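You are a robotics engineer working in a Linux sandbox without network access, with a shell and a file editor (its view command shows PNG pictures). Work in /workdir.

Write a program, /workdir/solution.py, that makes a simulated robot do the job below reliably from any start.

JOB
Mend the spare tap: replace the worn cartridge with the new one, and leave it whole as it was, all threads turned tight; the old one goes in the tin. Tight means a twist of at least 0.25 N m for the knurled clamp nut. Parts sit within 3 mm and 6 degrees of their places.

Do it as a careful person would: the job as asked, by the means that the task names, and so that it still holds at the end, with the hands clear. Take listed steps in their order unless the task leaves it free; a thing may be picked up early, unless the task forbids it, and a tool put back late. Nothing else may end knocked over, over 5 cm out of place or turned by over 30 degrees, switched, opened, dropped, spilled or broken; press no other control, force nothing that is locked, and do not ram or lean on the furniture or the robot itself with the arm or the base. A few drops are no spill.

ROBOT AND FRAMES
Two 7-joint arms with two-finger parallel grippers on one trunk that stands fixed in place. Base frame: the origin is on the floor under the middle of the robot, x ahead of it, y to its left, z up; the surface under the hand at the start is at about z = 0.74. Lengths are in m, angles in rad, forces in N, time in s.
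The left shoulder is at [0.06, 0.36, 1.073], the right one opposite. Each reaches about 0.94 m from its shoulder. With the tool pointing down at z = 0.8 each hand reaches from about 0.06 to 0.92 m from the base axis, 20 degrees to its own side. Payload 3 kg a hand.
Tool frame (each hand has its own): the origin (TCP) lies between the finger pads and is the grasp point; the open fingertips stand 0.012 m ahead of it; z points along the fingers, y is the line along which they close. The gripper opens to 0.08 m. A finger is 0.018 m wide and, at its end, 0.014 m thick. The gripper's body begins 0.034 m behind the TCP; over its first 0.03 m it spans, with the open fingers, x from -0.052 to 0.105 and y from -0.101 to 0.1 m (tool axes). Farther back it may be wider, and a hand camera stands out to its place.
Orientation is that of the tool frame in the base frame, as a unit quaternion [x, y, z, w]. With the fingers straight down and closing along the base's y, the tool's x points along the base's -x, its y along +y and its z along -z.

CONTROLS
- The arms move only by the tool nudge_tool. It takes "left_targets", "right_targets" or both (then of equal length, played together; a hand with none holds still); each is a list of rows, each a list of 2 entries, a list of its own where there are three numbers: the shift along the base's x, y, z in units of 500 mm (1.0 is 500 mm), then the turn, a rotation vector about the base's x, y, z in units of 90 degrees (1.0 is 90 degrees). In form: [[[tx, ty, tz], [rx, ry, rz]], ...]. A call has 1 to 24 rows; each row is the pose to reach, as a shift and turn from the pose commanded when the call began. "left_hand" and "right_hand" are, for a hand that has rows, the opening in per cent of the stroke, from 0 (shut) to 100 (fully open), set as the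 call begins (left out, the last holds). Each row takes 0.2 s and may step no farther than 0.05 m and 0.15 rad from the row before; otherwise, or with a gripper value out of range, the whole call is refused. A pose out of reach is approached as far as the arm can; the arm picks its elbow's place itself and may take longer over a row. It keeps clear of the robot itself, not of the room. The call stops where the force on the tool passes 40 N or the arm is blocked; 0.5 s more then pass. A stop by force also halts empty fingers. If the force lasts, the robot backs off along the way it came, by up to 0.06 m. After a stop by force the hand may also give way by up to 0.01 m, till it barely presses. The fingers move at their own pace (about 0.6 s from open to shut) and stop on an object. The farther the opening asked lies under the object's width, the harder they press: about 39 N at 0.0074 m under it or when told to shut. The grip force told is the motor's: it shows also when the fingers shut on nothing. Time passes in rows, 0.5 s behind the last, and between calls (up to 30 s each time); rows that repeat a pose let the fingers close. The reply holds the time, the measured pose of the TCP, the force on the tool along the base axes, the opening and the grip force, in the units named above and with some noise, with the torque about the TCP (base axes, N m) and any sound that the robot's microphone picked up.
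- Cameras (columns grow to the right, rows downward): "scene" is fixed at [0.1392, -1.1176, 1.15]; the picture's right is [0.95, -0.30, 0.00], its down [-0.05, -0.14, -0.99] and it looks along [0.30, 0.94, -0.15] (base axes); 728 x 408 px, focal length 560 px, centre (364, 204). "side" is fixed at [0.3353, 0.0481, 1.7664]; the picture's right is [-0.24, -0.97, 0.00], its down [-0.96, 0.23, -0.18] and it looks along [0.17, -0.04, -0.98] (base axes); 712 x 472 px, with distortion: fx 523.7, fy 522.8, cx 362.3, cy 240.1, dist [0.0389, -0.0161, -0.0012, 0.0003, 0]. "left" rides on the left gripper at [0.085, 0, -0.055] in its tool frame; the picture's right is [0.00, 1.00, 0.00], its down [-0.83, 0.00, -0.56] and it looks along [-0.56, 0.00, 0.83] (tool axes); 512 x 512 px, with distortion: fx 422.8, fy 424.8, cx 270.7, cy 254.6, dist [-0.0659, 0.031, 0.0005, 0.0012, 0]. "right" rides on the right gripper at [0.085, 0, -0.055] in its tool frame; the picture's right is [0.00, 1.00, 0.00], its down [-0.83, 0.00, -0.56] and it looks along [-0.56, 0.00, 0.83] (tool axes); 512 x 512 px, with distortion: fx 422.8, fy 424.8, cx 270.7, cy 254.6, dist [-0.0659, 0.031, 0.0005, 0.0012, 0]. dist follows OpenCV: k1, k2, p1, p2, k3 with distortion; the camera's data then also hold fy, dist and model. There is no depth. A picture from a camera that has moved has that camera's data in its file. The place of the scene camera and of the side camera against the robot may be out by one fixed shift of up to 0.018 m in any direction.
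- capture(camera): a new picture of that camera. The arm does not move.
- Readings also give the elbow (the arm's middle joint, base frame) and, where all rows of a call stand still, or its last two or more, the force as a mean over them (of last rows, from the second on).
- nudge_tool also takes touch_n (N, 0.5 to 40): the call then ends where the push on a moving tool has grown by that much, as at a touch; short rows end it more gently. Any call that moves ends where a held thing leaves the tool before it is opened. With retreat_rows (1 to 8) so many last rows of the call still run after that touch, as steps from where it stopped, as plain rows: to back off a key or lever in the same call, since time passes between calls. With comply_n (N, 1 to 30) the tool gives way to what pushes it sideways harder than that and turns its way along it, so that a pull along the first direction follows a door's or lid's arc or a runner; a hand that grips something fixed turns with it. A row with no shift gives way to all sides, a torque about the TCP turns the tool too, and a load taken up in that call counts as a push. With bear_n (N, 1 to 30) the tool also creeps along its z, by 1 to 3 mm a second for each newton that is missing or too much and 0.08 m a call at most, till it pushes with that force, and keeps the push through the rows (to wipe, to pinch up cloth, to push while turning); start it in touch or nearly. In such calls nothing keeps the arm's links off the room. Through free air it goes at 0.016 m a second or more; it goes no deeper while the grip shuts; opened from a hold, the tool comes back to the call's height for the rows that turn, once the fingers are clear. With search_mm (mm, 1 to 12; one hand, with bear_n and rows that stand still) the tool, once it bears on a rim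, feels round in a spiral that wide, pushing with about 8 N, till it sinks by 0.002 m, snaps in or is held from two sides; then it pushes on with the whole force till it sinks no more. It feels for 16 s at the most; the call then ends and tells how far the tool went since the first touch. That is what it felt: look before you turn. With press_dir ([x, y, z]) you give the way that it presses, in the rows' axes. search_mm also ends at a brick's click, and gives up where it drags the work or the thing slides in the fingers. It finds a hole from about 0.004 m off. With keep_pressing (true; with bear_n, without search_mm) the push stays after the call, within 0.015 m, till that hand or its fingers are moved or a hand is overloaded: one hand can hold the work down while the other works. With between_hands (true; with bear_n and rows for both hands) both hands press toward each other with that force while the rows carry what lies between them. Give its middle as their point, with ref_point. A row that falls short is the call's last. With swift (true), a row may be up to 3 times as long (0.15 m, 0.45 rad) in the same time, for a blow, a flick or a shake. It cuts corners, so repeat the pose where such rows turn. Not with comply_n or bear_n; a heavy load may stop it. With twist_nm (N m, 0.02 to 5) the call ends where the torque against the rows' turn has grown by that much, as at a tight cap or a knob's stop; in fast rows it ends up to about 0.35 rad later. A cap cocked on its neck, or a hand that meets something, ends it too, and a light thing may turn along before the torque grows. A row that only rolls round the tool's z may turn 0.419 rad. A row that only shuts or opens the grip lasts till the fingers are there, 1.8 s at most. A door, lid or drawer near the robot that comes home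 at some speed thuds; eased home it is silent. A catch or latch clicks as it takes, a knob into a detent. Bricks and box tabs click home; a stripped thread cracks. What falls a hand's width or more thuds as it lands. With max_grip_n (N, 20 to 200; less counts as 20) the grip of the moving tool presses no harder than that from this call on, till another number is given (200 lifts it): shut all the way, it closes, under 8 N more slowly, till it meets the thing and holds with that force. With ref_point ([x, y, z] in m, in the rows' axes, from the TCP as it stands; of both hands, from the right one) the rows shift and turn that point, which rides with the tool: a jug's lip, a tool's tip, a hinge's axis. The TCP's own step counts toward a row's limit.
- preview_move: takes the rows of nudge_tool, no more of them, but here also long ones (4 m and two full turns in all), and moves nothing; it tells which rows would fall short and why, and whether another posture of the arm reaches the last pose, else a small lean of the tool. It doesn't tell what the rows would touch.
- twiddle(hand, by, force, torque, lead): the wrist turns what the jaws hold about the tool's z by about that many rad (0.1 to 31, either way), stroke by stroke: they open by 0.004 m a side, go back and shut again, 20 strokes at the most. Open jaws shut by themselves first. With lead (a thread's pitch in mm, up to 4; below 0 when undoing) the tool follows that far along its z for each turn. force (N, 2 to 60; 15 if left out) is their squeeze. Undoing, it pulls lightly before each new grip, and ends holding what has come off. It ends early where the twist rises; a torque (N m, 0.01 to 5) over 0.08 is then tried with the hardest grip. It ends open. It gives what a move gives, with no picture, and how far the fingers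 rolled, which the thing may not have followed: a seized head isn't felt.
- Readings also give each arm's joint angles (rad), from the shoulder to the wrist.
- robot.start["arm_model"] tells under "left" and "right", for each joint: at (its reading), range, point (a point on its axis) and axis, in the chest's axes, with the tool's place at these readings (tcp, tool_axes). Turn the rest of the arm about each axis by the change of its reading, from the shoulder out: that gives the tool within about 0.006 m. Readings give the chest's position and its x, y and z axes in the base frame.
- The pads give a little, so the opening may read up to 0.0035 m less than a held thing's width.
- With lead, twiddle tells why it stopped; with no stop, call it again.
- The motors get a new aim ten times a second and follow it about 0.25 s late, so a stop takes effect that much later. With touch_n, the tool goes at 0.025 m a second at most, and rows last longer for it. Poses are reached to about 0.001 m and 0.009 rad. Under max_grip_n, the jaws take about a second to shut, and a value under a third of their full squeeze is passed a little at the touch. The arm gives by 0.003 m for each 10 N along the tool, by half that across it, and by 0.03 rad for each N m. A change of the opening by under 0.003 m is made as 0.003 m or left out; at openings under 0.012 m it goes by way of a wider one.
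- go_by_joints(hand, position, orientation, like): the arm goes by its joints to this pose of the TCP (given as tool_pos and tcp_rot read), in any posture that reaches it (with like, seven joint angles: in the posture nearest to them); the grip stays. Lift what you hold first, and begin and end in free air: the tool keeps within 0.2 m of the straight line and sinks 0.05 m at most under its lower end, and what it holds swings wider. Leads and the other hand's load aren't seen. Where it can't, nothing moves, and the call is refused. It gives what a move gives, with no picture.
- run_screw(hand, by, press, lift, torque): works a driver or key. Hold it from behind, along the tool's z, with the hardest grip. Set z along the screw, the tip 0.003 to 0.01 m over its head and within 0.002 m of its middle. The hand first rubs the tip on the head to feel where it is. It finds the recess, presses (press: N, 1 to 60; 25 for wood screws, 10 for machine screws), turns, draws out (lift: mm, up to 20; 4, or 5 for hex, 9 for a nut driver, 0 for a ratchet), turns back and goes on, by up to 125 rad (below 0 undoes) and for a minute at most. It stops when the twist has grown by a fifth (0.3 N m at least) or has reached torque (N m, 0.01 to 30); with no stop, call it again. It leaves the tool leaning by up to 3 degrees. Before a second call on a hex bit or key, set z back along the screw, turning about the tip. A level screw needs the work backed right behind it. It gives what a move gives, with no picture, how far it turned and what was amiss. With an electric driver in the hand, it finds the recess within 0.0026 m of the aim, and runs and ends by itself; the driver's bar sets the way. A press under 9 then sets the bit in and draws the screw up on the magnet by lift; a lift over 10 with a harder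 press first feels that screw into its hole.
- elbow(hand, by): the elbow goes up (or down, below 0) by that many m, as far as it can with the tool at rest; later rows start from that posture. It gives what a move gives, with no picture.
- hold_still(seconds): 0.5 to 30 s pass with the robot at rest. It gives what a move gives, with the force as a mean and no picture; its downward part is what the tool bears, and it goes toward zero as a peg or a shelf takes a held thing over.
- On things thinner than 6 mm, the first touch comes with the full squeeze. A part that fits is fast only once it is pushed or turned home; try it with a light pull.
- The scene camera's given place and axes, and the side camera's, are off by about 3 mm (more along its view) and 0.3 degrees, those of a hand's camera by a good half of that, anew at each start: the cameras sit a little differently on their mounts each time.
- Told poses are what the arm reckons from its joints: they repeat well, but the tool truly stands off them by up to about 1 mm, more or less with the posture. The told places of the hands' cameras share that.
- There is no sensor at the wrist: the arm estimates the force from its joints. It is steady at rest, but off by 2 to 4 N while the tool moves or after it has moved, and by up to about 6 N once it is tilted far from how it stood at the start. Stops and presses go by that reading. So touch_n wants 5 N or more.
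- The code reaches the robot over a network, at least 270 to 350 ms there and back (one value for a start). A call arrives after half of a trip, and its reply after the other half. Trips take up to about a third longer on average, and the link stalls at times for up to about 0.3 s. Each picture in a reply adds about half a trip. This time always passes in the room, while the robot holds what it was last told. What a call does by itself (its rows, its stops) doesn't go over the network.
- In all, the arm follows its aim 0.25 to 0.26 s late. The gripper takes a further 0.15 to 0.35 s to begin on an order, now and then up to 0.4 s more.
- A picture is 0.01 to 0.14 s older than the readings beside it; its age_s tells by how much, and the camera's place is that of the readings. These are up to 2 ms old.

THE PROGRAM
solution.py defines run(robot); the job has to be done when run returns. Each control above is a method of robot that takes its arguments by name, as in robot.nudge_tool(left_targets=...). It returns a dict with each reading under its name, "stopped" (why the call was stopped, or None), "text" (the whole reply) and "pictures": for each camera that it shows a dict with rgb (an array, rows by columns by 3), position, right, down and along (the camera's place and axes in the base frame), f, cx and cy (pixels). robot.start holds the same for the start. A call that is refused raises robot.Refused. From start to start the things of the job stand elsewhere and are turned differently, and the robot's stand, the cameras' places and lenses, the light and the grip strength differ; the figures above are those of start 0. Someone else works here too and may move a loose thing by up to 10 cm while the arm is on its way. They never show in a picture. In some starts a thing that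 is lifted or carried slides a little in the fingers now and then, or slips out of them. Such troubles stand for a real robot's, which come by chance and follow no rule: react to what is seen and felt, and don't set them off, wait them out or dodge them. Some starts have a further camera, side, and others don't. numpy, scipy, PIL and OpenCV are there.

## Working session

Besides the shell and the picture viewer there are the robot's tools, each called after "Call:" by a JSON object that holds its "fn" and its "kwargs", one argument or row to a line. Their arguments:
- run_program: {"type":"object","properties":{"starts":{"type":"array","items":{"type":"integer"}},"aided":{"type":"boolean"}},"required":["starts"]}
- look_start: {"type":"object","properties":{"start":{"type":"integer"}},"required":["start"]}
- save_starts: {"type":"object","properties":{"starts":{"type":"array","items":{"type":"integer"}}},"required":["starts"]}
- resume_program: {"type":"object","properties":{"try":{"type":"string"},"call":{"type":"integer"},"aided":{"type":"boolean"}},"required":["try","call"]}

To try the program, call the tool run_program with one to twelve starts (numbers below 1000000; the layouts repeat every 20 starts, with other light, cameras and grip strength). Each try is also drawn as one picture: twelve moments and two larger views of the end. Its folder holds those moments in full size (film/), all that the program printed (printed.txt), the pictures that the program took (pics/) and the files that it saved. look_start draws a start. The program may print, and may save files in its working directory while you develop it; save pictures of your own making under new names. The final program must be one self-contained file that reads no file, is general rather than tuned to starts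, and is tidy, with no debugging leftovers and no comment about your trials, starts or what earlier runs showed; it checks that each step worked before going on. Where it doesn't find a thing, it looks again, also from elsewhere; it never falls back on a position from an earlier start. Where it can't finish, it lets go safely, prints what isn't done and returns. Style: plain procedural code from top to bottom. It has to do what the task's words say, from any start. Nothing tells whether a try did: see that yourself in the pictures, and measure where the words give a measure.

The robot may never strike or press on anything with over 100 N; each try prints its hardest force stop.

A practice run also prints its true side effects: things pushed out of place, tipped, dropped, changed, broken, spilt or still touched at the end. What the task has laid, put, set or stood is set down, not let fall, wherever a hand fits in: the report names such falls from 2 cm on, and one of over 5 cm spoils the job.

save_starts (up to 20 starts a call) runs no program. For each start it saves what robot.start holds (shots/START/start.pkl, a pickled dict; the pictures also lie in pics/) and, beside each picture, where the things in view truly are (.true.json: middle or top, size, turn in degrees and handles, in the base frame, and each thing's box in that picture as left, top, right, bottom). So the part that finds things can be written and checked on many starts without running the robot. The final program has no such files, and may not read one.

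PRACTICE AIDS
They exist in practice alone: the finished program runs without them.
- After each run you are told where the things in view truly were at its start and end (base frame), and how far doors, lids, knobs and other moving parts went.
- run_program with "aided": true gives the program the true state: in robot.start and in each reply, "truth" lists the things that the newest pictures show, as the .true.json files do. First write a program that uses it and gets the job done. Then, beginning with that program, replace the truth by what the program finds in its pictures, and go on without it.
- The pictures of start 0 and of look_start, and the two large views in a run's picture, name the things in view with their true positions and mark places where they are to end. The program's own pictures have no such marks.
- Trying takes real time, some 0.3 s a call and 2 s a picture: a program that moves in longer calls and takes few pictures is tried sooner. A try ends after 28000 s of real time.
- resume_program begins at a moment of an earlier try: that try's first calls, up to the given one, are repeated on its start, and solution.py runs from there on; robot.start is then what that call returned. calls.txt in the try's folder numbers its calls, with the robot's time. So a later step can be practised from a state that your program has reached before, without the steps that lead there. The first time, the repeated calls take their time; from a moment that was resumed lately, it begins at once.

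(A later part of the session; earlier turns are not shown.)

```bash
cd /workdir; sed -n 1,420p dev/main.py
```

```text
"""Mend the spare tap: lever, dome and clamp nut off, worn cartridge into the tin, new one in, and all back on.

Things are found by fitting edge models of them to the pictures of the hands' cameras. A pose is a 4 x 4 matrix in
the base frame. A hand's state is [x, y, z, lean about x, lean about y, yaw]. Shapes are given in mm.
"""
from itertools import chain, islice, product

import cv2
import numpy as np
from scipy.spatial.transform import Rotation as Rot

TABLE = 0.74
UP = np.array([0.0, 0.0, 1.0])
DOWN = np.diag([-1.0, 1.0, -1.0, 1.0])
SIDE = {'left': -1, 'right': 1}
OTHER = {'left': 'right', 'right': 'left'}
IDLE = {hand: np.array([0.36, -0.4 * side, 1.08, 0, 0, 0]) for hand, side in SIDE.items()}
REACH = 0.74
EYE = np.array([0.085, 0, -0.055])

LABEL = {'lever': 'lever', 'dome': 'dome cover', 'nut': 'clamp nut', 'worn': 'worn cartridge', 'new': 'new cartridge', 'tin': 'tin'}
CARTRIDGES = ('worn', 'new')
HEIGHT = {'lever': 0.026, 'dome': 0.037, 'nut': 0.025, 'worn': 0.072, 'new': 0.072, 'tin': 0.026, 'tap': 0.1}
RADIUS = {'lever': 0.018, 'dome': 0.0285, 'nut': 0.0245, 'worn': 0.0175, 'new': 0.0175, 'tin': 0.07, 'tap': 0.03}
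SEAT = {'lever': 0.123, 'dome': 0.083, 'nut': 0.087, 'worn': 0.065, 'new': 0.065}
ENTRY = {'lever': 0.143, 'dome': 0.120, 'nut': 0.110, 'new': 0.107}
GRIP = {'lever': 0.017, 'dome': 0.0235, 'nut': 0.020, 'worn': 0.066, 'new': 0.066}
STEM = 0.0095
PLAY = 0.016
SLIDE = 0.015
PITCH = 0.0015
STROKE = 4.0
TIGHT = 0.45

CELL = 0.00025
RAY = np.cumsum(np.linspace(0.001, 0.005, 40))
BINS = np.arange(8) * np.pi / 8
FAINT = 0.015
SURE = 0.34
FINGER = [((0.0125, 0.0095, -0.001, 0.015), (-0.012, 0.0095, -0.001, 0.017)),
          ((-0.003, 0.011, 0.010, 0.018), (-0.036, 0.013, 0.016, 0.045))]

STATE = {}
AIM = {}
HELD = {}
MOUNT = {}
WHERE = {}


class Dropped(Exception):
    """The thing that a hand held has left it."""


class GiveUp(Exception):
    """The job cannot go on."""


# ---------------------------------------------------------------- geometry

def frame(position=(0, 0, 0), turn=(0, 0, 0)):
    pose = np.eye(4)
    pose[:3, :3] = cv2.Rodrigues(np.array(turn, float))[0]
    pose[:3, 3] = position
    return pose


def turned(yaw=0.0, pitch=0.0, roll=0.0):
    return frame(turn=(0, 0, yaw)) @ frame(turn=(0, pitch, 0)) @ frame(turn=(roll, 0, 0))


def apply(pose, points):
    return points @ pose[:3, :3].T + pose[:3, 3]


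def norm(vectors):
    return np.linalg.norm(vectors, axis=-1)


def unit(vectors):
    return vectors / (norm(vectors)[..., None] + 1e-12)


def wrap(angle):
    return (angle + np.pi) % (2 * np.pi) - np.pi


def angle_between(a, b):
    return np.arccos(np.clip(unit(a) @ unit(b), -1, 1))


def swing(a, b):
    """The shortest turn that takes direction a to direction b."""
    return unit(np.cross(a, b)) * angle_between(a, b)


def heading(pose):
    return np.arctan2(pose[1, 0], pose[0, 0])


def lathe(outline, rims, pose=np.eye(4)):
    """A round piece from its (radius, height) outline; rims names the corners that show as edges."""
    outline = np.array(outline, float) / 1000
    mask = np.zeros((640, 160), np.uint8)
    for side in (1, -1):
        cv2.fillPoly(mask, [np.round((outline * [side, 1] + [0, 0.02]) / CELL * 16).astype(np.int32)], 1, shift=4)
    field = (cv2.distanceTransform(1 - mask, cv2.DIST_L2, 5) - cv2.distanceTransform(mask, cv2.DIST_L2, 5) + mask) * CELL
    points, tangents, walls = [], [], []
    for i, ((r, z), (r2, z2)) in enumerate(zip(outline, np.roll(outline, -1, 0))):
        if i in rims:
            for a in np.linspace(i, i + 2 * np.pi, int(10 + r * 1500), endpoint=False):
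                points.append((r * np.cos(a), r * np.sin(a), z))
                tangents.append((-np.sin(a), np.cos(a), 0))
        if r > 0 and z2 - z > max(0.003, 2 * abs(r2 - r)):
            walls += [(r + k * (r2 - r), z + k * (z2 - z)) for k in np.arange(0.0015, z2 - z, 0.003) / (z2 - z)]
    return dict(pose=pose, field=field, points=np.reshape(points, (-1, 3)), tangents=np.reshape(tangents, (-1, 3)),
                walls=np.reshape(walls, (-1, 2)))


def block(low, high, edged=True):
    low, high = np.array(low) / 1000, np.array(high) / 1000
    half = (high - low) / 2
    points, tangents = [], []
    for axis in range(3 * edged):
        for signs in ((1, 1), (1, -1), (-1, 1), (-1, -1)):
            for along in np.arange(0.0015 - half[axis], half[axis] - 0.0015, 0.004):
                points.append(np.roll([along, *(np.roll(half, -axis)[1:] * signs)], axis))
                tangents.append(np.eye(3)[axis])
    return dict(pose=frame((low + high) / 2), half=half, points=np.reshape(points, (-1, 3)), tangents=np.reshape(tangents, (-1, 3)),
                walls=np.zeros((0, 2)))


def pipe(start, end, radius):
    way = np.subtract(end, start)
    return lathe([(0, 0), (radius, 0), (radius, norm(way)), (0, norm(way))], (), frame(np.array(start) / 1000, swing(UP, way)))


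CARTRIDGE = [lathe([(0, 0), (17.5, 0.4), (17.5, 41), (16.5, 42), (12, 42), (12, 48.7), (11, 50), (5, 50), (5, 71), (3.9, 72),
                    (0, 72)], (1, 2, 4, 5, 6, 7, 8, 9))]
SHAPE = {
    'lever': [lathe([(5.5, 0), (18, 0), (18, 23.9), (16, 26), (0, 26), (0, 16), (5.5, 16)], (0, 1, 2, 3)),
              block((-84, -6.7, 18.5), (-14, 6.7, 22.2))],
    'dome': [lathe([(26.3, 0), (28.5, 0), (28.5, 30.2), (26, 34.6), (13.2, 37), (13, 34.6), (26.3, 30)], (0, 1, 2, 3, 4, 5))],
    'nut': [lathe([(22, 0), (23.7, 0), (24.5, 0.8), (24.5, 24.2), (23.7, 25), (13, 25), (13, 21), (22, 21)], (0, 2, 3, 5, 6))],
    'worn': CARTRIDGE,
    'new': CARTRIDGE,
    'tap': [lathe([(0, 6), (28.2, 6.5), (28.3, 82.5), (21.2, 86), (21.2, 98.5), (19.4, 99.9), (18.3, 97.5), (18.3, 65), (0, 65)],
                  (1, 2, 3, 4, 5, 6)),
            block((-47.8, -47.8, 0), (47.8, 47.8, 5.8)), pipe((24, 0, 42), (130, 0, 76), 10.2), pipe((134, 0, 78), (135, 0, 50), 10.6)],
    'tin': [*(block((-47, y - 1, 24), (47, y + 1, 26)) for y in (-44, 44)), *(block((x - 1, -37, 24), (x + 1, 37, 26)) for x in (-54, 54)),
            *(block((-55, y - 3, 0), (55, y + 3, 18), False) for y in (-44, 44)),
            *(block((x - 3, -45, 0), (x + 3, 45, 18), False) for x in (-54, 54))],
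}


def hand_boxes(opening):
    """The gripper as boxes in its tool frame, each from its low corner to its high one."""
    boxes = [((-35, -102, -100), (35, 102, -34)), ((-52, -30, -90), (107, 30, -34)), ((-50, -50, -250), (50, 50, -100))]
    for side in (1, -1):
        for half, thick, back, front in ((9, 15, -12, 12), (11, 26, -18, -6), (12, 44, -34, -18)):
            low, high = sorted(side * (opening * 500 + np.array([0, thick])))
            boxes.append(((-half, low, back), (half, high, front)))
    return boxes


def hand_points(opening):
    grids = [np.meshgrid(*[np.linspace(a, b, min(most, int((b - a) / 9) + 2)) for a, b, most in zip(low, high, (99, 99, 3))])
             for low, high in hand_boxes(opening)]
    return np.vstack([np.stack(grid, -1).reshape(-1, 3) for grid in grids]) / 1000


def placed(shape, pose):
    return [dict(piece, pose=pose @ piece['pose']) for piece in shape]


def rim_points(name, pose):
    return np.vstack([apply(pose @ piece['pose'], piece['points']) for piece in SHAPE[name]])


def middle(name, pose):
    return apply(pose, UP * HEIGHT[name] / 2)


def distance(shape, points):
    """How far each point is from the shape, below zero inside it."""
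    nearest = np.ones(points.shape[:-1])
    for piece in shape:
        local = (points - piece['pose'][:3, 3]) @ piece['pose'][:3, :3]
        if 'half' in piece:
            x, y, z = np.moveaxis(np.abs(local) - piece['half'], -1, 0)
            gap = np.maximum(np.maximum(x, y), z)
        else:
            r, z = np.hypot(local[..., 0], local[..., 1]) / CELL + 0.5, (local[..., 2] + 0.02) / CELL + 0.5
            row, column = np.clip(z, 0, 639), np.minimum(r, 159)
            gap = piece['field'][row.astype(int), column.astype(int)] + np.maximum(np.abs(z - row), r - column) * CELL
        nearest = np.minimum(nearest, gap)
    return nearest


def others(*names):
    """The shapes of all known things but the named ones."""
    return [piece for name, pose in WHERE.items() if name not in names for piece in placed(SHAPE[name], pose)]


def edges(shape, eye, around=(), most=9999):
    """Points and directions of the shape's rims and outline, as far as they can be seen from the eye."""
    points, tangents = [], []
    for piece in shape:
        x, y, _ = (eye - piece['pose'][:3, 3]) @ piece['pose'][:3, :3]
        r, z = np.tile(piece['walls'], (2, 1)).T
        a = np.arctan2(y, x) + np.arccos(np.minimum(1, r / (np.hypot(x, y) + 1e-9))) * np.repeat([1, -1], len(r) // 2)
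        points.append(apply(piece['pose'], np.vstack([piece['points'], np.stack([r * np.cos(a), r * np.sin(a), z], 1)])))
        tangents.append(np.vstack([piece['tangents'], np.tile(UP, (len(r), 1))]) @ piece['pose'][:3, :3].T)
    every = sum(map(len, points)) // most + 1
    points, tangents = np.vstack(points)[::every], np.vstack(tangents)[::every]
    seen = distance([*shape, *around], points[:, None] + unit(eye - points)[:, None] * RAY[:, None]).min(1) > -0.0004
    return points[seen], tangents[seen]


# ---------------------------------------------------------------- pictures

def camera(view):
    return view['told'] @ MOUNT[view['hand']]


def project(view, points):
    pose = camera(view)
    scaled = (points - pose[:3, 3]) @ pose[:3, :3] @ view['matrix'].T
    return scaled[..., :2] / np.maximum(scaled[..., 2:], 0.01)


def sample(image, pixels):
    return cv2.remap(image, pixels.astype(np.float32), None, cv2.INTER_LINEAR)


def lookup(image, x, y, layer=0):
    height, width = image.shape[-2:]
    row, column = np.clip(y + 0.5, 0, height - 1).astype(np.int32), np.clip(x + 0.5, 0, width - 1).astype(np.int32)
    return image.ravel().take((layer * height + row) * width + column)


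def in_sight(view, points):
    return lookup(view['valid'], *project(view, points).T) > 0


def covered(view, points):
    """The pixels within the hull of the points."""
    mask = np.zeros_like(view['valid'])
    return cv2.fillConvexPoly(mask, cv2.convexHull(np.round(project(view, points)).astype(np.int32)), 1)


def masked(view, clouds):
    """The view without what the clouds of points hide."""
    valid = view['valid']
    for cloud in clouds:
        valid = valid & (1 - cv2.dilate(covered(view, cloud), np.ones((7, 7), np.uint8)))
    return dict(view, valid=valid)


def make_view(picture, hand, tool, opening):
    matrix = np.array([[picture['f'], 0, picture['cx'] - 0.5], [0, picture.get('fy', picture['f']), picture['cy'] - 0.5], [0, 0, 1]])
    lens = np.array(picture.get('dist', np.zeros(5)), float)
    image = cv2.GaussianBlur(cv2.undistort(picture['rgb'].astype(np.float32), matrix, lens), (0, 0), 0.8)
    valid = cv2.undistort(np.full(image.shape[:2], 255, np.uint8), matrix, lens) // 255
    told = frame(picture['position'], Rot.from_matrix(np.transpose([picture['right'], picture['down'], picture['along']])).as_rotvec())
    gx, gy = cv2.Sobel(image, -1, 1, 0) / 8, cv2.Sobel(image, -1, 0, 1) / 8
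    red, green, blue = np.moveaxis(np.log(image + 8), 2, 0)
    view = dict(hand=hand, told=told, tool=tool, matrix=matrix, valid=cv2.erode(valid, np.ones((7, 7), np.uint8), borderValue=0),
                tensor=np.dstack([(gx * gx).mean(2), (gx * gy).mean(2), (gy * gy).mean(2), image.mean(2)]),
                warmth=red - blue, green=green - (red + blue) / 2, light=image.mean(2),
                sharp=np.sqrt((gx * gx + gy * gy).mean(2)) / (image.mean(2) + 30))
    fingers = [[(x * half, side * (opening / 2 + y), z) for z, half, *span in section for x in (1, -1) for y in span]
               for side in (1, -1) for section in FINGER]
    return masked(view, [apply(tool, np.array(corners)) for corners in fingers])


def tint(name, view):
    """The pixels whose colour, against that of the bench, could be the thing's."""
    warmth, green = (view[layer] - np.median(view[layer][::8, ::8]) for layer in ('warmth', 'green'))
    if name == 'nut':
        return warmth > 0.5
    if name == 'new':
        return warmth < -0.35
    if name in ('lever', 'tap'):
        return (np.abs(warmth + 0.1) < 0.3) & (view['light'] < 130)
    return (np.abs(warmth - 0.07) < 0.45) & (green < 0.17)


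def contrast(tensor, nx, ny):
    """The strength of edges that run at right angles to (nx, ny)."""
    xx, xy, yy = tensor[..., 0], tensor[..., 1], tensor[..., 2]
    square = np.maximum(xx * nx * nx + 2 * xy * nx * ny + yy * ny * ny, 0)
    return np.maximum(np.sqrt(square) - 1.5 * np.sqrt(np.maximum(xx + yy - square, 0)), 0)


def visible(view, shape, around):
    points, tangents = edges(shape, camera(view)[:3, 3], around)
    keep = in_sight(view, points)
    return points[keep], tangents[keep]


def probe(view, points, tangents, reach):
    """Where, and how clearly, the picture shows edges to either side of each model edge point."""
    pixels = project(view, points)
    normals = unit(project(view, points + 0.001 * tangents) - pixels)[:, ::-1] * [1, -1]
    steps = np.arange(-reach - 1, reach + 2.0)
    lines = pixels[:, None] + normals[:, None] * steps[:, None]
    tensor = sample(view['tensor'], lines)
    edge = contrast(tensor, normals[:, :1], normals[:, 1:]) / (tensor[..., 3].mean(1, keepdims=True) + 30)
    before, here, after = edge[:, :-2], edge[:, 1:-1], edge[:, 2:]
    peak = (here > before) & (here >= after) & (sample(view['valid'], lines)[:, 1:-1] > 0)
    offsets = steps[1:-1] + peak * (after - before) / (2 * np.maximum(2 * here - before - after, 1e-9))
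    return normals, offsets, peak * here ** 2 / (here ** 2 + FAINT ** 2)


def fit(shape, pose, views, slack, coarse, around=(), axes=np.eye(3), calibrate=False):
    """The pose at which the shape's edges best lie on those of the views.

    slack is the doubt in the shifts along and the turns about the axes, coarse the distance from which edges attract.
    With calibrate, the way the camera sits on its mount is fitted too.
    """
    doubt = np.maximum([*slack, *np.repeat([0.0018, 0.003], 3) * calibrate], 1e-6)
    basis = np.kron(np.diag([1, 1, 0, 0]), axes) + np.kron(np.diag([0, 0, 1, 1]), np.eye(3))
    prior = basis @ np.diag(doubt ** -2.0) @ basis.T
    total = np.zeros(12)
    for blur in coarse * 0.6 ** np.arange(7):
        centre = apply(pose @ shape[0]['pose'], shape[0]['points'].mean(0))
        rows = []
        for view in views:
            points, tangents = visible(view, placed(shape, pose), around)
            if len(points) < 8:
                continue
            eye, focal = camera(view), np.diag(view['matrix'])[:2]
            local = (points - eye[:3, 3]) @ eye[:3, :3]
            sigma = np.clip(blur * focal[0] / local[:, 2].mean(), 0.7, 16)
            normals, offsets, strength = probe(view, points, tangents, int(2.5 * sigma + 1))
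            slope = normals * focal / local[:, 2:]
            slope = np.c_[slope, -(slope * local[:, :2]).sum(1) / local[:, 2]]
            push = slope @ eye[:3, :3].T
            rows.append((np.c_[push, np.cross(points - centre, push), -slope, -np.cross(local, slope)], offsets, strength, sigma))
        step = np.zeros(12)
        for _ in range(4):
            normal, right = prior.copy(), -prior @ total
            for jacobian, offsets, strength, sigma in rows:
                share = strength * np.exp(-0.5 * ((offsets - (jacobian @ step)[:, None]) / sigma) ** 2)
                weight = 0.3 / (share.sum(1) + 0.15) / sigma ** 2
                normal += (jacobian.T * weight * share.sum(1)) @ jacobian
                right += jacobian.T @ (weight * (share * offsets).sum(1))
            step = np.linalg.solve(normal, right)
        total += step
        pose = frame(centre + step[:3], step[3:6]) @ frame(-centre) @ pose
        if calibrate:
            MOUNT[views[0]['hand']] = MOUNT[views[0]['hand']] @ frame(step[6:9], step[9:])
    return pose


def support(shape, views, around=()):
    """How much of the shape's visible edges the views bear out, from 0 to 1."""
    found, count = 0.0, 25.0
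    for view in views:
        points, tangents = visible(view, shape, around)
        if len(points):
            _, offsets, strength = probe(view, points, tangents, 3)
            found += (strength * np.exp(-0.5 * (offsets / 1.3) ** 2)).max(1).sum()
            count += len(points)
    return found / count


def evidence(name, pose, views):
    return support(placed(SHAPE[name], pose), views, others(name))


def merit(name, pose, views):
    """How well the thing at this pose agrees with the views, in edges and in colour."""
    matching, pixels = 0, 1
    for view in views:
        points = visible(view, placed(SHAPE[name][:1], pose), others(name))[0]
        if len(points) > 2:
            area = covered(view, points) & view['valid']
            matching, pixels = matching + (area & tint(name, view)).sum(), pixels + area.sum()
    return evidence(name, pose, views) * min(1, matching / pixels / 0.5)


def edge_maps(view, spread):
    """For each direction, a picture of how near each pixel is to an edge of that direction."""
    level = cv2.blur(view['light'], (9, 9)) + 30
    maps = []
    for angle in BINS:
        square = (contrast(view['tensor'], np.float32(-np.sin(angle)), np.float32(np.cos(angle))) / level) ** 2
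        edge = square / (square + np.float32(2 * FAINT) ** 2) * view['valid']
        wide = cv2.GaussianBlur(cv2.dilate(edge, np.ones((2 * spread + 1,) * 2, np.uint8)), (0, 0), spread * 0.7)
        maps.append((wide - 0.5 * cv2.blur(wide, (41, 41)) - 0.1) * view['valid'])
    return np.array(maps)


def scan(shape, poses, spots, views, count):
    """The best few among all the poses shifted to all the spots, by the edges that the views show there."""
    if not len(spots):
        return []
    tiles = np.unique(np.floor((spots - spots.min(0)) / 0.09), axis=0, return_inverse=True)[1].ravel()
    scores, seen = np.zeros((len(poses), len(spots))), np.full(len(spots), 0.5)
    for view in views:
        inside = in_sight(view, spots)
        if not inside.any():
            continue
        seen += inside
        eye, lens = camera(view)[:3, 3], view['matrix'] @ camera(view)[:3, :3].T
        maps = edge_maps(view, int(np.clip(0.8 / np.median(norm(spots[inside] - eye)), 2, 6)))
        for tile in np.unique(tiles[inside]):
            here = np.flatnonzero((tiles == tile) & inside)
            centre = spots[here].mean(0)
            shifts = np.float32(lens @ (spots[here] - centre).T)[..., None]
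            for i, pose in enumerate(poses):
                points, tangents = edges(placed(shape, frame(centre) @ pose), eye, most=120)
                way = project(view, points + 0.001 * tangents) - project(view, points)
                bins = np.round(np.arctan2(way[:, 1], way[:, 0]) / BINS[1]).astype(np.int32) % len(BINS)
                x, y, z = np.float32(lens @ (points - eye).T)[:, None] + shifts
                scores[i, here] += lookup(maps, x / z, y / z, bins).sum(1) / (len(points) + 10)
    scores /= seen
    best = []
    for _ in range(count):
```

```bash
cd /workdir; sed -n 420,800p dev/main.py
```

```text
    for _ in range(count):
        i, j = np.unravel_index(scores.argmax(), scores.shape)
        best.append(frame(spots[j]) @ poses[i])
        alike = [np.trace(pose[:3, :3].T @ poses[i][:3, :3]) > 2.6 for pose in poses]
        scores[np.ix_(alike, norm(spots - spots[j]) < 0.012)] = -1
    return best


def spots_near(point, span, heights=(0,), step=0.004):
    side = np.arange(-span, span + step / 2, step)
    return np.stack(np.meshgrid(point[0] + side, point[1] + side, TABLE + np.array(heights)), -1).reshape(-1, 3)


def likely(name, spots, views):
    """Those spots at which the views show edges and the thing's colour."""
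    votes = np.zeros(len(spots))
    above = spots + UP * min(HEIGHT[name] / 2, 0.02)
    for view in views:
        size = int(RADIUS[name] * 2.4 * view['matrix'][0, 0] / (camera(view)[2, 3] - TABLE)) | 1
        busy = cv2.blur(np.float32((view['sharp'] > 0.03) * view['valid']), (size, size)) > 4 / size
        coloured = cv2.blur(np.float32(tint(name, view)), (size // 2 | 1,) * 2) > 0.3
        votes += in_sight(view, above) * np.where(lookup(busy & coloured, *project(view, above).T), 1, -0.7)
    return spots[votes > 0]


def postures(name, leaning=False):
    """Poses in which the thing may rest on a top at the origin, with leaning also propped up on something."""
    if name == 'tin':
        return [turned(yaw) for yaw in np.arange(24) * np.pi / 24]
    if name == 'lever':
        tilts = [(0, 0), (0, 180), (-8, 90), (-8, -90)]
        tilts += [(pitch, roll + flip) for pitch, roll in ((15, 0), (-15, 0), (0, 25), (0, -25)) for flip in (0, 180)] * leaning
        poses = [turned(yaw, *np.radians(tilt)) for tilt in tilts for yaw in np.arange(48) * np.pi / 24]
    else:
        tilts = np.radians([0, 90, 180] + [18, 36, 54, 72, 108, 126, 144, 162] * leaning)
        poses = [turned(yaw, tilt) for tilt in tilts for yaw in np.linspace(0, 2 * np.pi, 1 + int(23 * np.sin(tilt)), endpoint=False)]
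    return [frame(-np.array([*middle(name, pose)[:2], rim_points(name, pose)[:, 2].min()])) @ pose for pose in poses]


def levelled(name, pose):
    """The pose, set exactly upright and on the bench where it nearly is."""
    if abs(pose[2, 2]) > np.cos(np.radians(3)):
        centre = middle(name, pose)
        pose = frame(centre, swing(pose[:3, 2], UP * np.sign(pose[2, 2]))) @ frame(-centre) @ pose
    gap = TABLE - (pose[2, 3] if name == 'tin' else rim_points(name, pose)[:, 2].min())
    return frame(UP * gap) @ pose if abs(gap) < 0.0025 else pose


def best_poses(name, poses, spots, views, count=6):
    """The fitted poses that explain the views best, with their merits, best first."""
    loose = name != 'tin'
    slack = (0.005, 0.005, 0.004 * loose, 0.15 * loose, 0.15 * loose, 0.15)
    found = []
    for pose in scan(SHAPE[name], poses, spots, views, count):
        pose = levelled(name, fit(SHAPE[name], pose, views, slack, 0.004, others(name)))
        points = rim_points(name, pose)
        sunk = min(distance(others(name), points).min(), points[:, 2].min() - TABLE) < -0.003
        found.append((merit(name, pose, views) * (0.7 if sunk else 1), pose))
    return sorted(found, key=lambda entry: -entry[0])


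def map_bench(views):
    """A map round the tap of how far each place is from things that are not known by shape, the bench's edge among them."""
    tap = WHERE['tap'][:3, 3]
    spots = spots_near(tap, 0.5, step=0.005)
    ring = np.abs(norm(spots - tap) - 0.13) < 0.06
    bare = np.min([distance(others(), spots + UP * z) for z in (0.01, 0.025, 0.05, 0.07)], 0) < 0.025
    bare |= np.abs(apply(np.linalg.inv(WHERE['tin']), spots)[:, :2]).max(1) < 0.05
    for hand in SIDE:
        readings = []
        for view in views:
            if view['hand'] == hand:
                layers = (view['valid'], cv2.dilate(view['sharp'], np.ones((7, 7), np.uint8)),
                          cv2.blur(view['warmth'], (5, 5)), cv2.blur(view['green'], (5, 5)))
                readings.append([lookup(layer, *project(view, spots).T) for layer in layers])
        valid, sharp, warmth, green = np.transpose(readings, (1, 0, 2))
        usual = (valid > 0) & ring
        warmth, green = warmth - np.median(warmth[usual]), green - np.median(green[usual])
        bare |= ((valid > 0) & (sharp < 0.04) & (warmth > -0.05) & (warmth < 0.2) & (np.abs(green) < 0.035)).any(0)
    _, labels, stats, _ = cv2.connectedComponentsWithStats(np.uint8(~bare).reshape(201, 201))
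    bare = np.uint8((labels == 0) | (stats[labels, cv2.CC_STAT_AREA] < 10))
    room = (cv2.distanceTransform(bare, cv2.DIST_L2, 5) - cv2.distanceTransform(1 - bare, cv2.DIST_L2, 5)) * 0.005
    STATE['map'] = room, spots[0]


def room(points):
    grid, corner = STATE['map']
    return lookup(grid, *((points - corner)[:, :2] / 0.005).T)


# ---------------------------------------------------------------- moving

def tool_pose(state):
    return frame(state[:3], (*state[3:5], 0)) @ turned(state[5]) @ DOWN


def state_of(pose, near):
    """The hand's state for a tool pose, with the yaw that is nearest to near."""
    lean = swing(-UP, pose[:3, 2])
    return np.array([*pose[:3, 3], *lean[:2], near + wrap(heading(frame(turn=-lean) @ pose @ DOWN) - near)])


def altered(state, x=None, y=None, z=None, yaw=None):
    return np.array([old if new is None else new for old, new in zip(state, (x, y, z, None, None, yaw))])


def shifted(state, shift, yaw=0.0):
    return state + [*shift, 0, 0, yaw]


def backed(state, length):
    """The state drawn back along the tool."""
    return shifted(state, -length * tool_pose(state)[:3, 2])


def reading(hand, name):
    return STATE['reply'][f'{hand}_{name}']


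def measured(hand):
    return frame(reading(hand, 'tool_pos'), Rot.from_quat(reading(hand, 'tcp_rot')).as_rotvec())


def from_shoulder(hand, point):
    return np.array([point[0] - 0.06, point[1] + 0.36 * SIDE[hand]])


def mid_yaw(hand, point):
    """The yaw at which the wrist is in the middle of its range."""
    x, y = from_shoulder(hand, point)
    return np.arctan2(y, x) + SIDE[hand] * np.radians(58)


def nearest_hand(point):
    return min(SIDE, key=lambda hand: norm(from_shoulder(hand, point)) + 0.03 * (norm(AIM[hand] - IDLE[hand]) < 0.05))


def rows_for(hand, states):
    start = tool_pose(AIM[hand])
    turns = [Rot.from_matrix(tool_pose(state)[:3, :3] @ start[:3, :3].T).as_rotvec() for state in states]
    return {f'{hand}_targets': [[((state[:3] - start[:3, 3]) / 0.5).tolist(), (turn / (np.pi / 2)).tolist()]
                                for state, turn in zip(states, turns)]}


def listen(reply):
    """Keep the readings, and whether the last push fit that was heard went home or came off."""
    STATE['reply'] = reply
    sounds = ' '.join(line for line in reply['text'].splitlines() if line.startswith('heard'))
    if 'snap' in sounds or 'pop' in sounds:
        STATE['snapped'] = sounds.rfind('snap') > sounds.rfind('pop')


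def move(hand, goal, step=0.04, turn=0.13, rest=0, opening=None, **limits):
    """Go straight to the goal; returns why the move was stopped, or None."""
    change = goal - AIM[hand]
    count = max(1, int(np.ceil(max(norm(change[:3]) / step, (norm(change[3:5]) + abs(change[5])) / turn))))
    states = [AIM[hand] + change * min(1, (i + 1) / count) for i in range(count + rest)]
    if opening is not None:
        limits[f'{hand}_hand'] = float(np.clip(opening / 0.08 * 100, 0, 100))
    most = min(24, int(5.4 / turn))
    for first in range(0, len(states), most):
        batch = states[first:first + most]
        listen(STATE['robot'].nudge_tool(**rows_for(hand, batch), **limits))
        why = STATE['reply']['stopped']
        here = state_of(measured(hand), (AIM[hand][5] + batch[-1][5]) / 2)
        if not why:
            AIM[hand] = batch[-1]
        elif "row's line" in why:
            way = batch[-1] - AIM[hand]
            AIM[hand] = AIM[hand] + way * np.clip((here - AIM[hand])[:3] @ way[:3] / (way[:3] @ way[:3] + 1e-12), 0, 1)
        else:
            AIM[hand] = here
        for holder, held in list(HELD.items()):
            if reading(holder, 'grip_width') < held['width'] - 0.004:
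                WHERE[HELD.pop(holder)['name']] = frame((*reading(holder, 'tool_pos')[:2], TABLE))
                raise Dropped(held['name'])
        if why:
            return why
    return None


def lower(hand, goal, step=0.005, force=10):
    """Move gently, ending at a touch."""
    return move(hand, goal, step, rest=1, touch_n=force)


def grip(hand, opening, force=100):
    move(hand, AIM[hand], opening=opening, max_grip_n=force)
    return reading(hand, 'grip_width')


def creep(hand, position, tolerance, tries=3):
    """Correct the aim till the tool's readings show it at the position, as seen from above."""
    for _ in range(tries):
        miss = (position - measured(hand)[:3, 3]) * [1, 1, 0]
        if norm(miss) < tolerance:
            break
        move(hand, shifted(AIM[hand], miss), rest=1)


def route(hand, goal):
    """Waypoints to the goal that pass over everything near the tap."""
    start = AIM[hand]
    if norm(goal[:2] - start[:2]) < 0.012 and norm(goal[3:] - start[3:]) < 0.1:
        return [start, altered(goal, z=start[2]), goal]
    points = hand_points(0.08)
    if hand in HELD:
        points = np.vstack([points, rim_points(HELD[hand]['name'], frame(UP * SLIDE) @ HELD[hand]['grip'])])
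    hang = max(state[2] - apply(tool_pose(state), points)[:, 2].min() for state in np.linspace(start, goal, 7))
    top = max([TABLE + 0.137] + [rim_points(name, pose)[:, 2].max() for name, pose in WHERE.items()])
    return [altered(state, z=max(state[2], top + 0.012 + hang)) for state in (start, goal)] + [goal]


def reachable(hand, *goals):
    states = [AIM[hand], *route(hand, goals[0]), *goals[1:]]
    states = [state for a, b in zip(states, states[1:]) for state in np.linspace(a, b, 5)[1:]]
    try:
        return 'every row is in reach' in STATE['robot'].preview_move(**rows_for(hand, states))['text']
    except STATE['robot'].Refused:
        return False


def travel(hand, goal, opening=None):
    """Up, across and down to the goal; returns why the way down was stopped, or None."""
    step = 0.03 if hand in HELD else 0.04
    for higher in (0, 0.03, 0.06):
        rise, over = (shifted(state, UP * higher) for state in route(hand, goal)[:2])
        if rise[2] > AIM[hand][2] + 0.001 and move(hand, rise, step):
            continue
        only_roll = norm((over - AIM[hand])[:5]) < 1e-6 and hand not in HELD
        if not move(hand, over, step, 0.38 if only_roll else 0.13, rest=1, opening=opening):
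            break
    else:
        raise GiveUp('the arm was stopped on its way')
    drift = state_of(measured(hand), over[5]) - over
    if norm(drift[:3]) > 0.002 or norm(drift[3:]) > 0.013:
        AIM[hand] = over + 0.8 * drift
        move(hand, over, rest=1)
    if abs(goal[2] - over[2]) < 0.001:
        return None
    return lower(hand, goal) if goal[2] < min(over[2], TABLE + 0.19) else move(hand, goal, step, rest=1)


def use(hand):
    """Take the other hand out of the way."""
    if norm(AIM[OTHER[hand]] - IDLE[OTHER[hand]]) > 0.05:
        travel(OTHER[hand], IDLE[OTHER[hand]])
    return hand


# ---------------------------------------------------------------- looking

def look(hand):
    picture = STATE['robot'].capture(camera=hand)['pictures'][hand]
    return make_view(picture, hand, measured(hand), reading(hand, 'grip_width'))


def past_load(view):
    """The view without the thing that its hand holds."""
    held = HELD.get(view['hand'])
    if not held:
        return view
    return masked(view, [apply(piece['pose'], piece['points']) for piece in placed(SHAPE[held['name']], view['tool'] @ held['grip'])])


def orbit(hand, point, height, count=4):
    """Views from all round, taken by rolling the hand over the point."""
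    way = from_shoulder(hand, point)
    x, y = point[:2] - way * max(0, 1 - (REACH - 0.03) / norm(way))
    yaws = mid_yaw(hand, (x, y)) + np.linspace(-2, 2, count)
    views = []
    for yaw in sorted(yaws, reverse=bool(AIM[hand][5] > yaws.mean())):
        if travel(use(hand), np.array([x, y, TABLE + height, 0, 0, yaw])):
            raise GiveUp('the hand met something where it wanted to look')
        views.append(past_load(look(hand)))
    return views


def track(name, views):
    """Correct the thing's place by the views; false if it is not about where it was thought to be."""
    slack = (0.004, 0.004, 0.0002, 0.002, 0.002, 0.1 if name in ('lever', 'tin') or abs(WHERE[name][2, 2]) < 0.9 else 0)
    pose = fit(SHAPE[name], WHERE[name], views, slack, 0.003, others(name))
    if evidence(name, pose, views) < SURE:
        return False
    WHERE[name] = pose
    return True


def search(name, views=()):
    """Find the thing wherever and however it lies, beginning with the views at hand."""
    tap = WHERE['tap'][:3, 3]
    last = WHERE.get(name, WHERE['tap'])[:3, 3]
    places = [last, tap] + [tap + [x, y, 0] for x in (-0.13, 0.1) for y in (-0.15, 0.15)]
    for place in places:
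        views = views or orbit(nearest_hand(place), place, 0.3)
        spots = likely(name, spots_near(place, 0.3), views)
        guesses = best_poses(name, postures(name), spots, views)
        if name != 'tin':
            guesses += best_poses(name, postures(name), spots_near(tap, 0.012, np.arange(0.064, 0.142, 0.004)), views, 3)
        tried = []
        for score, guess in sorted(guesses, key=lambda entry: -entry[0]):
            centre = middle(name, guess)
            if score < 0.12 or len(tried) == 2 or any(norm(centre - other) < 0.03 for other in tried):
                continue
            tried.append(centre)
            points = rim_points(name, guess)
            close = orbit(nearest_hand(centre), centre, max(0.2, points[:, 2].max() - TABLE + 0.06), 3)
            foot = max(0, points[:, 2].min() - TABLE - 0.016)
            spots = spots_near(centre, 0.024, [0] if name == 'tin' else foot + np.arange(0, 0.04, 0.004))
            for leaning, enough in ((False, 0.52), (True, SURE)):
                score, pose = best_poses(name, postures(name, leaning), spots, close)[0]
                if score > enough:
                    WHERE[name] = pose
                    return
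        views = ()
    raise GiveUp(f'the {LABEL[name]} was not found')


def confirm(name, hand):
    """Look whether the thing is where it is thought to be, and search for it if not."""
    if not track(name, [past_load(look(hand))]):
        search(name)


def look_in_hand(hand):
    """Measure how the held thing sits in the fingers, where it may have slid or swung; returns the view and its pose.

    Too little is to be seen of a thing that is only pinched, or of a cartridge that is held by its body.
    """
    held, view = HELD[hand], look(hand)
    name, tool = held['name'], view['tool']
    held['seen'] = False
    if held['pinched'] or name in CARTRIDGES and held['width'] > 2 * STEM:
        return view, tool @ held['grip']
    slack = (0.002, 0.0004, 0.004, 0.004, 0.07, 0.05 * (name == 'lever'))
    found = []
    for swings in ([0], [-0.2, 0.2], [-0.6, -0.4, 0.4, 0.6]):
        for guess in [frame(UP * slide, (0, pitch, 0)) for slide in (0, 0.005, 0.01, 0.015) for pitch in swings]:
            pose = fit(SHAPE[name], tool @ guess @ held['grip'], [view], slack, 0.002, axes=tool[:3, :3])
            found.append((evidence(name, pose, [view]), pose))
        score, pose = max(found, key=lambda entry: entry[0])
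        if score > 0.44:
            break
    if score > SURE:
        held.update(seen=True, grip=np.linalg.inv(tool) @ pose)
    return view, tool @ held['grip']


def on_tap(name):
    """Whether the part is upright on the tap's axis, and over or in what carries it."""
    pose = WHERE[name]
    return norm((pose - WHERE['tap'])[:2, 3]) < 0.003 and pose[2, 2] > 0.99 and pose[2, 3] < TABLE + SEAT[name] + 0.007


def tap_seen(views, without=()):
    """The pose of the tap as these views show it, going by the parts on it too."""
    names = ['tap'] + [name for name in SEAT if name in WHERE and name not in without and on_tap(name)]
    shape = [piece for name in names for piece in placed(SHAPE[name], WHERE[name])]
    return fit(shape, np.eye(4), views, (0.001, 0.001, 0.0006, 0.001, 0.001, 0.01), 0.0015, others(*names)) @ WHERE['tap']


def survey():
    """Find the tap, calibrate both cameras on it, then find the tin and the new cartridge and map the bench."""
    whole = SHAPE['tap'] + [piece for name in ('dome', 'lever') for piece in placed(SHAPE[name], frame(UP * SEAT[name]))]
    views = []
    for x, y, yaw in ((0.4, 0.19, 0.6), (0.34, 0.24, 0.0), (0.55, 0.24, 1.4)):
        for hand, side in SIDE.items():
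            travel(hand, np.array([x, -side * y, 1.1, 0, 0, side * yaw]), 0.08)
            views.append(look(hand))
        spots = likely('tap', spots_near((0.55, 0), 0.36), views)
        poses = [fit(whole, pose, views, (0.005, 0.005, 0, 0, 0, 0.2), 0.005)
                 for pose in scan(whole, [turned(yaw) for yaw in np.arange(24) * np.pi / 12], spots, views, 4)]
        tap = max(poses, key=lambda pose: support(placed(whole, pose), views), default=None)
        if poses and support(placed(whole, tap), views) > SURE:
            break
    else:
        raise GiveUp('the tap was not found')
    for hand in sorted(SIDE, key=lambda hand: -norm(from_shoulder(hand, tap[:3, 3]))):
        far, close = orbit(hand, tap[:3, 3], 0.3), orbit(hand, tap[:3, 3], 0.19, 3)
        tap = fit(whole, tap, far + close, (0.005, 0.005, 0, 0, 0, 0.03), 0.003, calibrate=True)
        if support(placed(whole, tap), far + close) < SURE:
```

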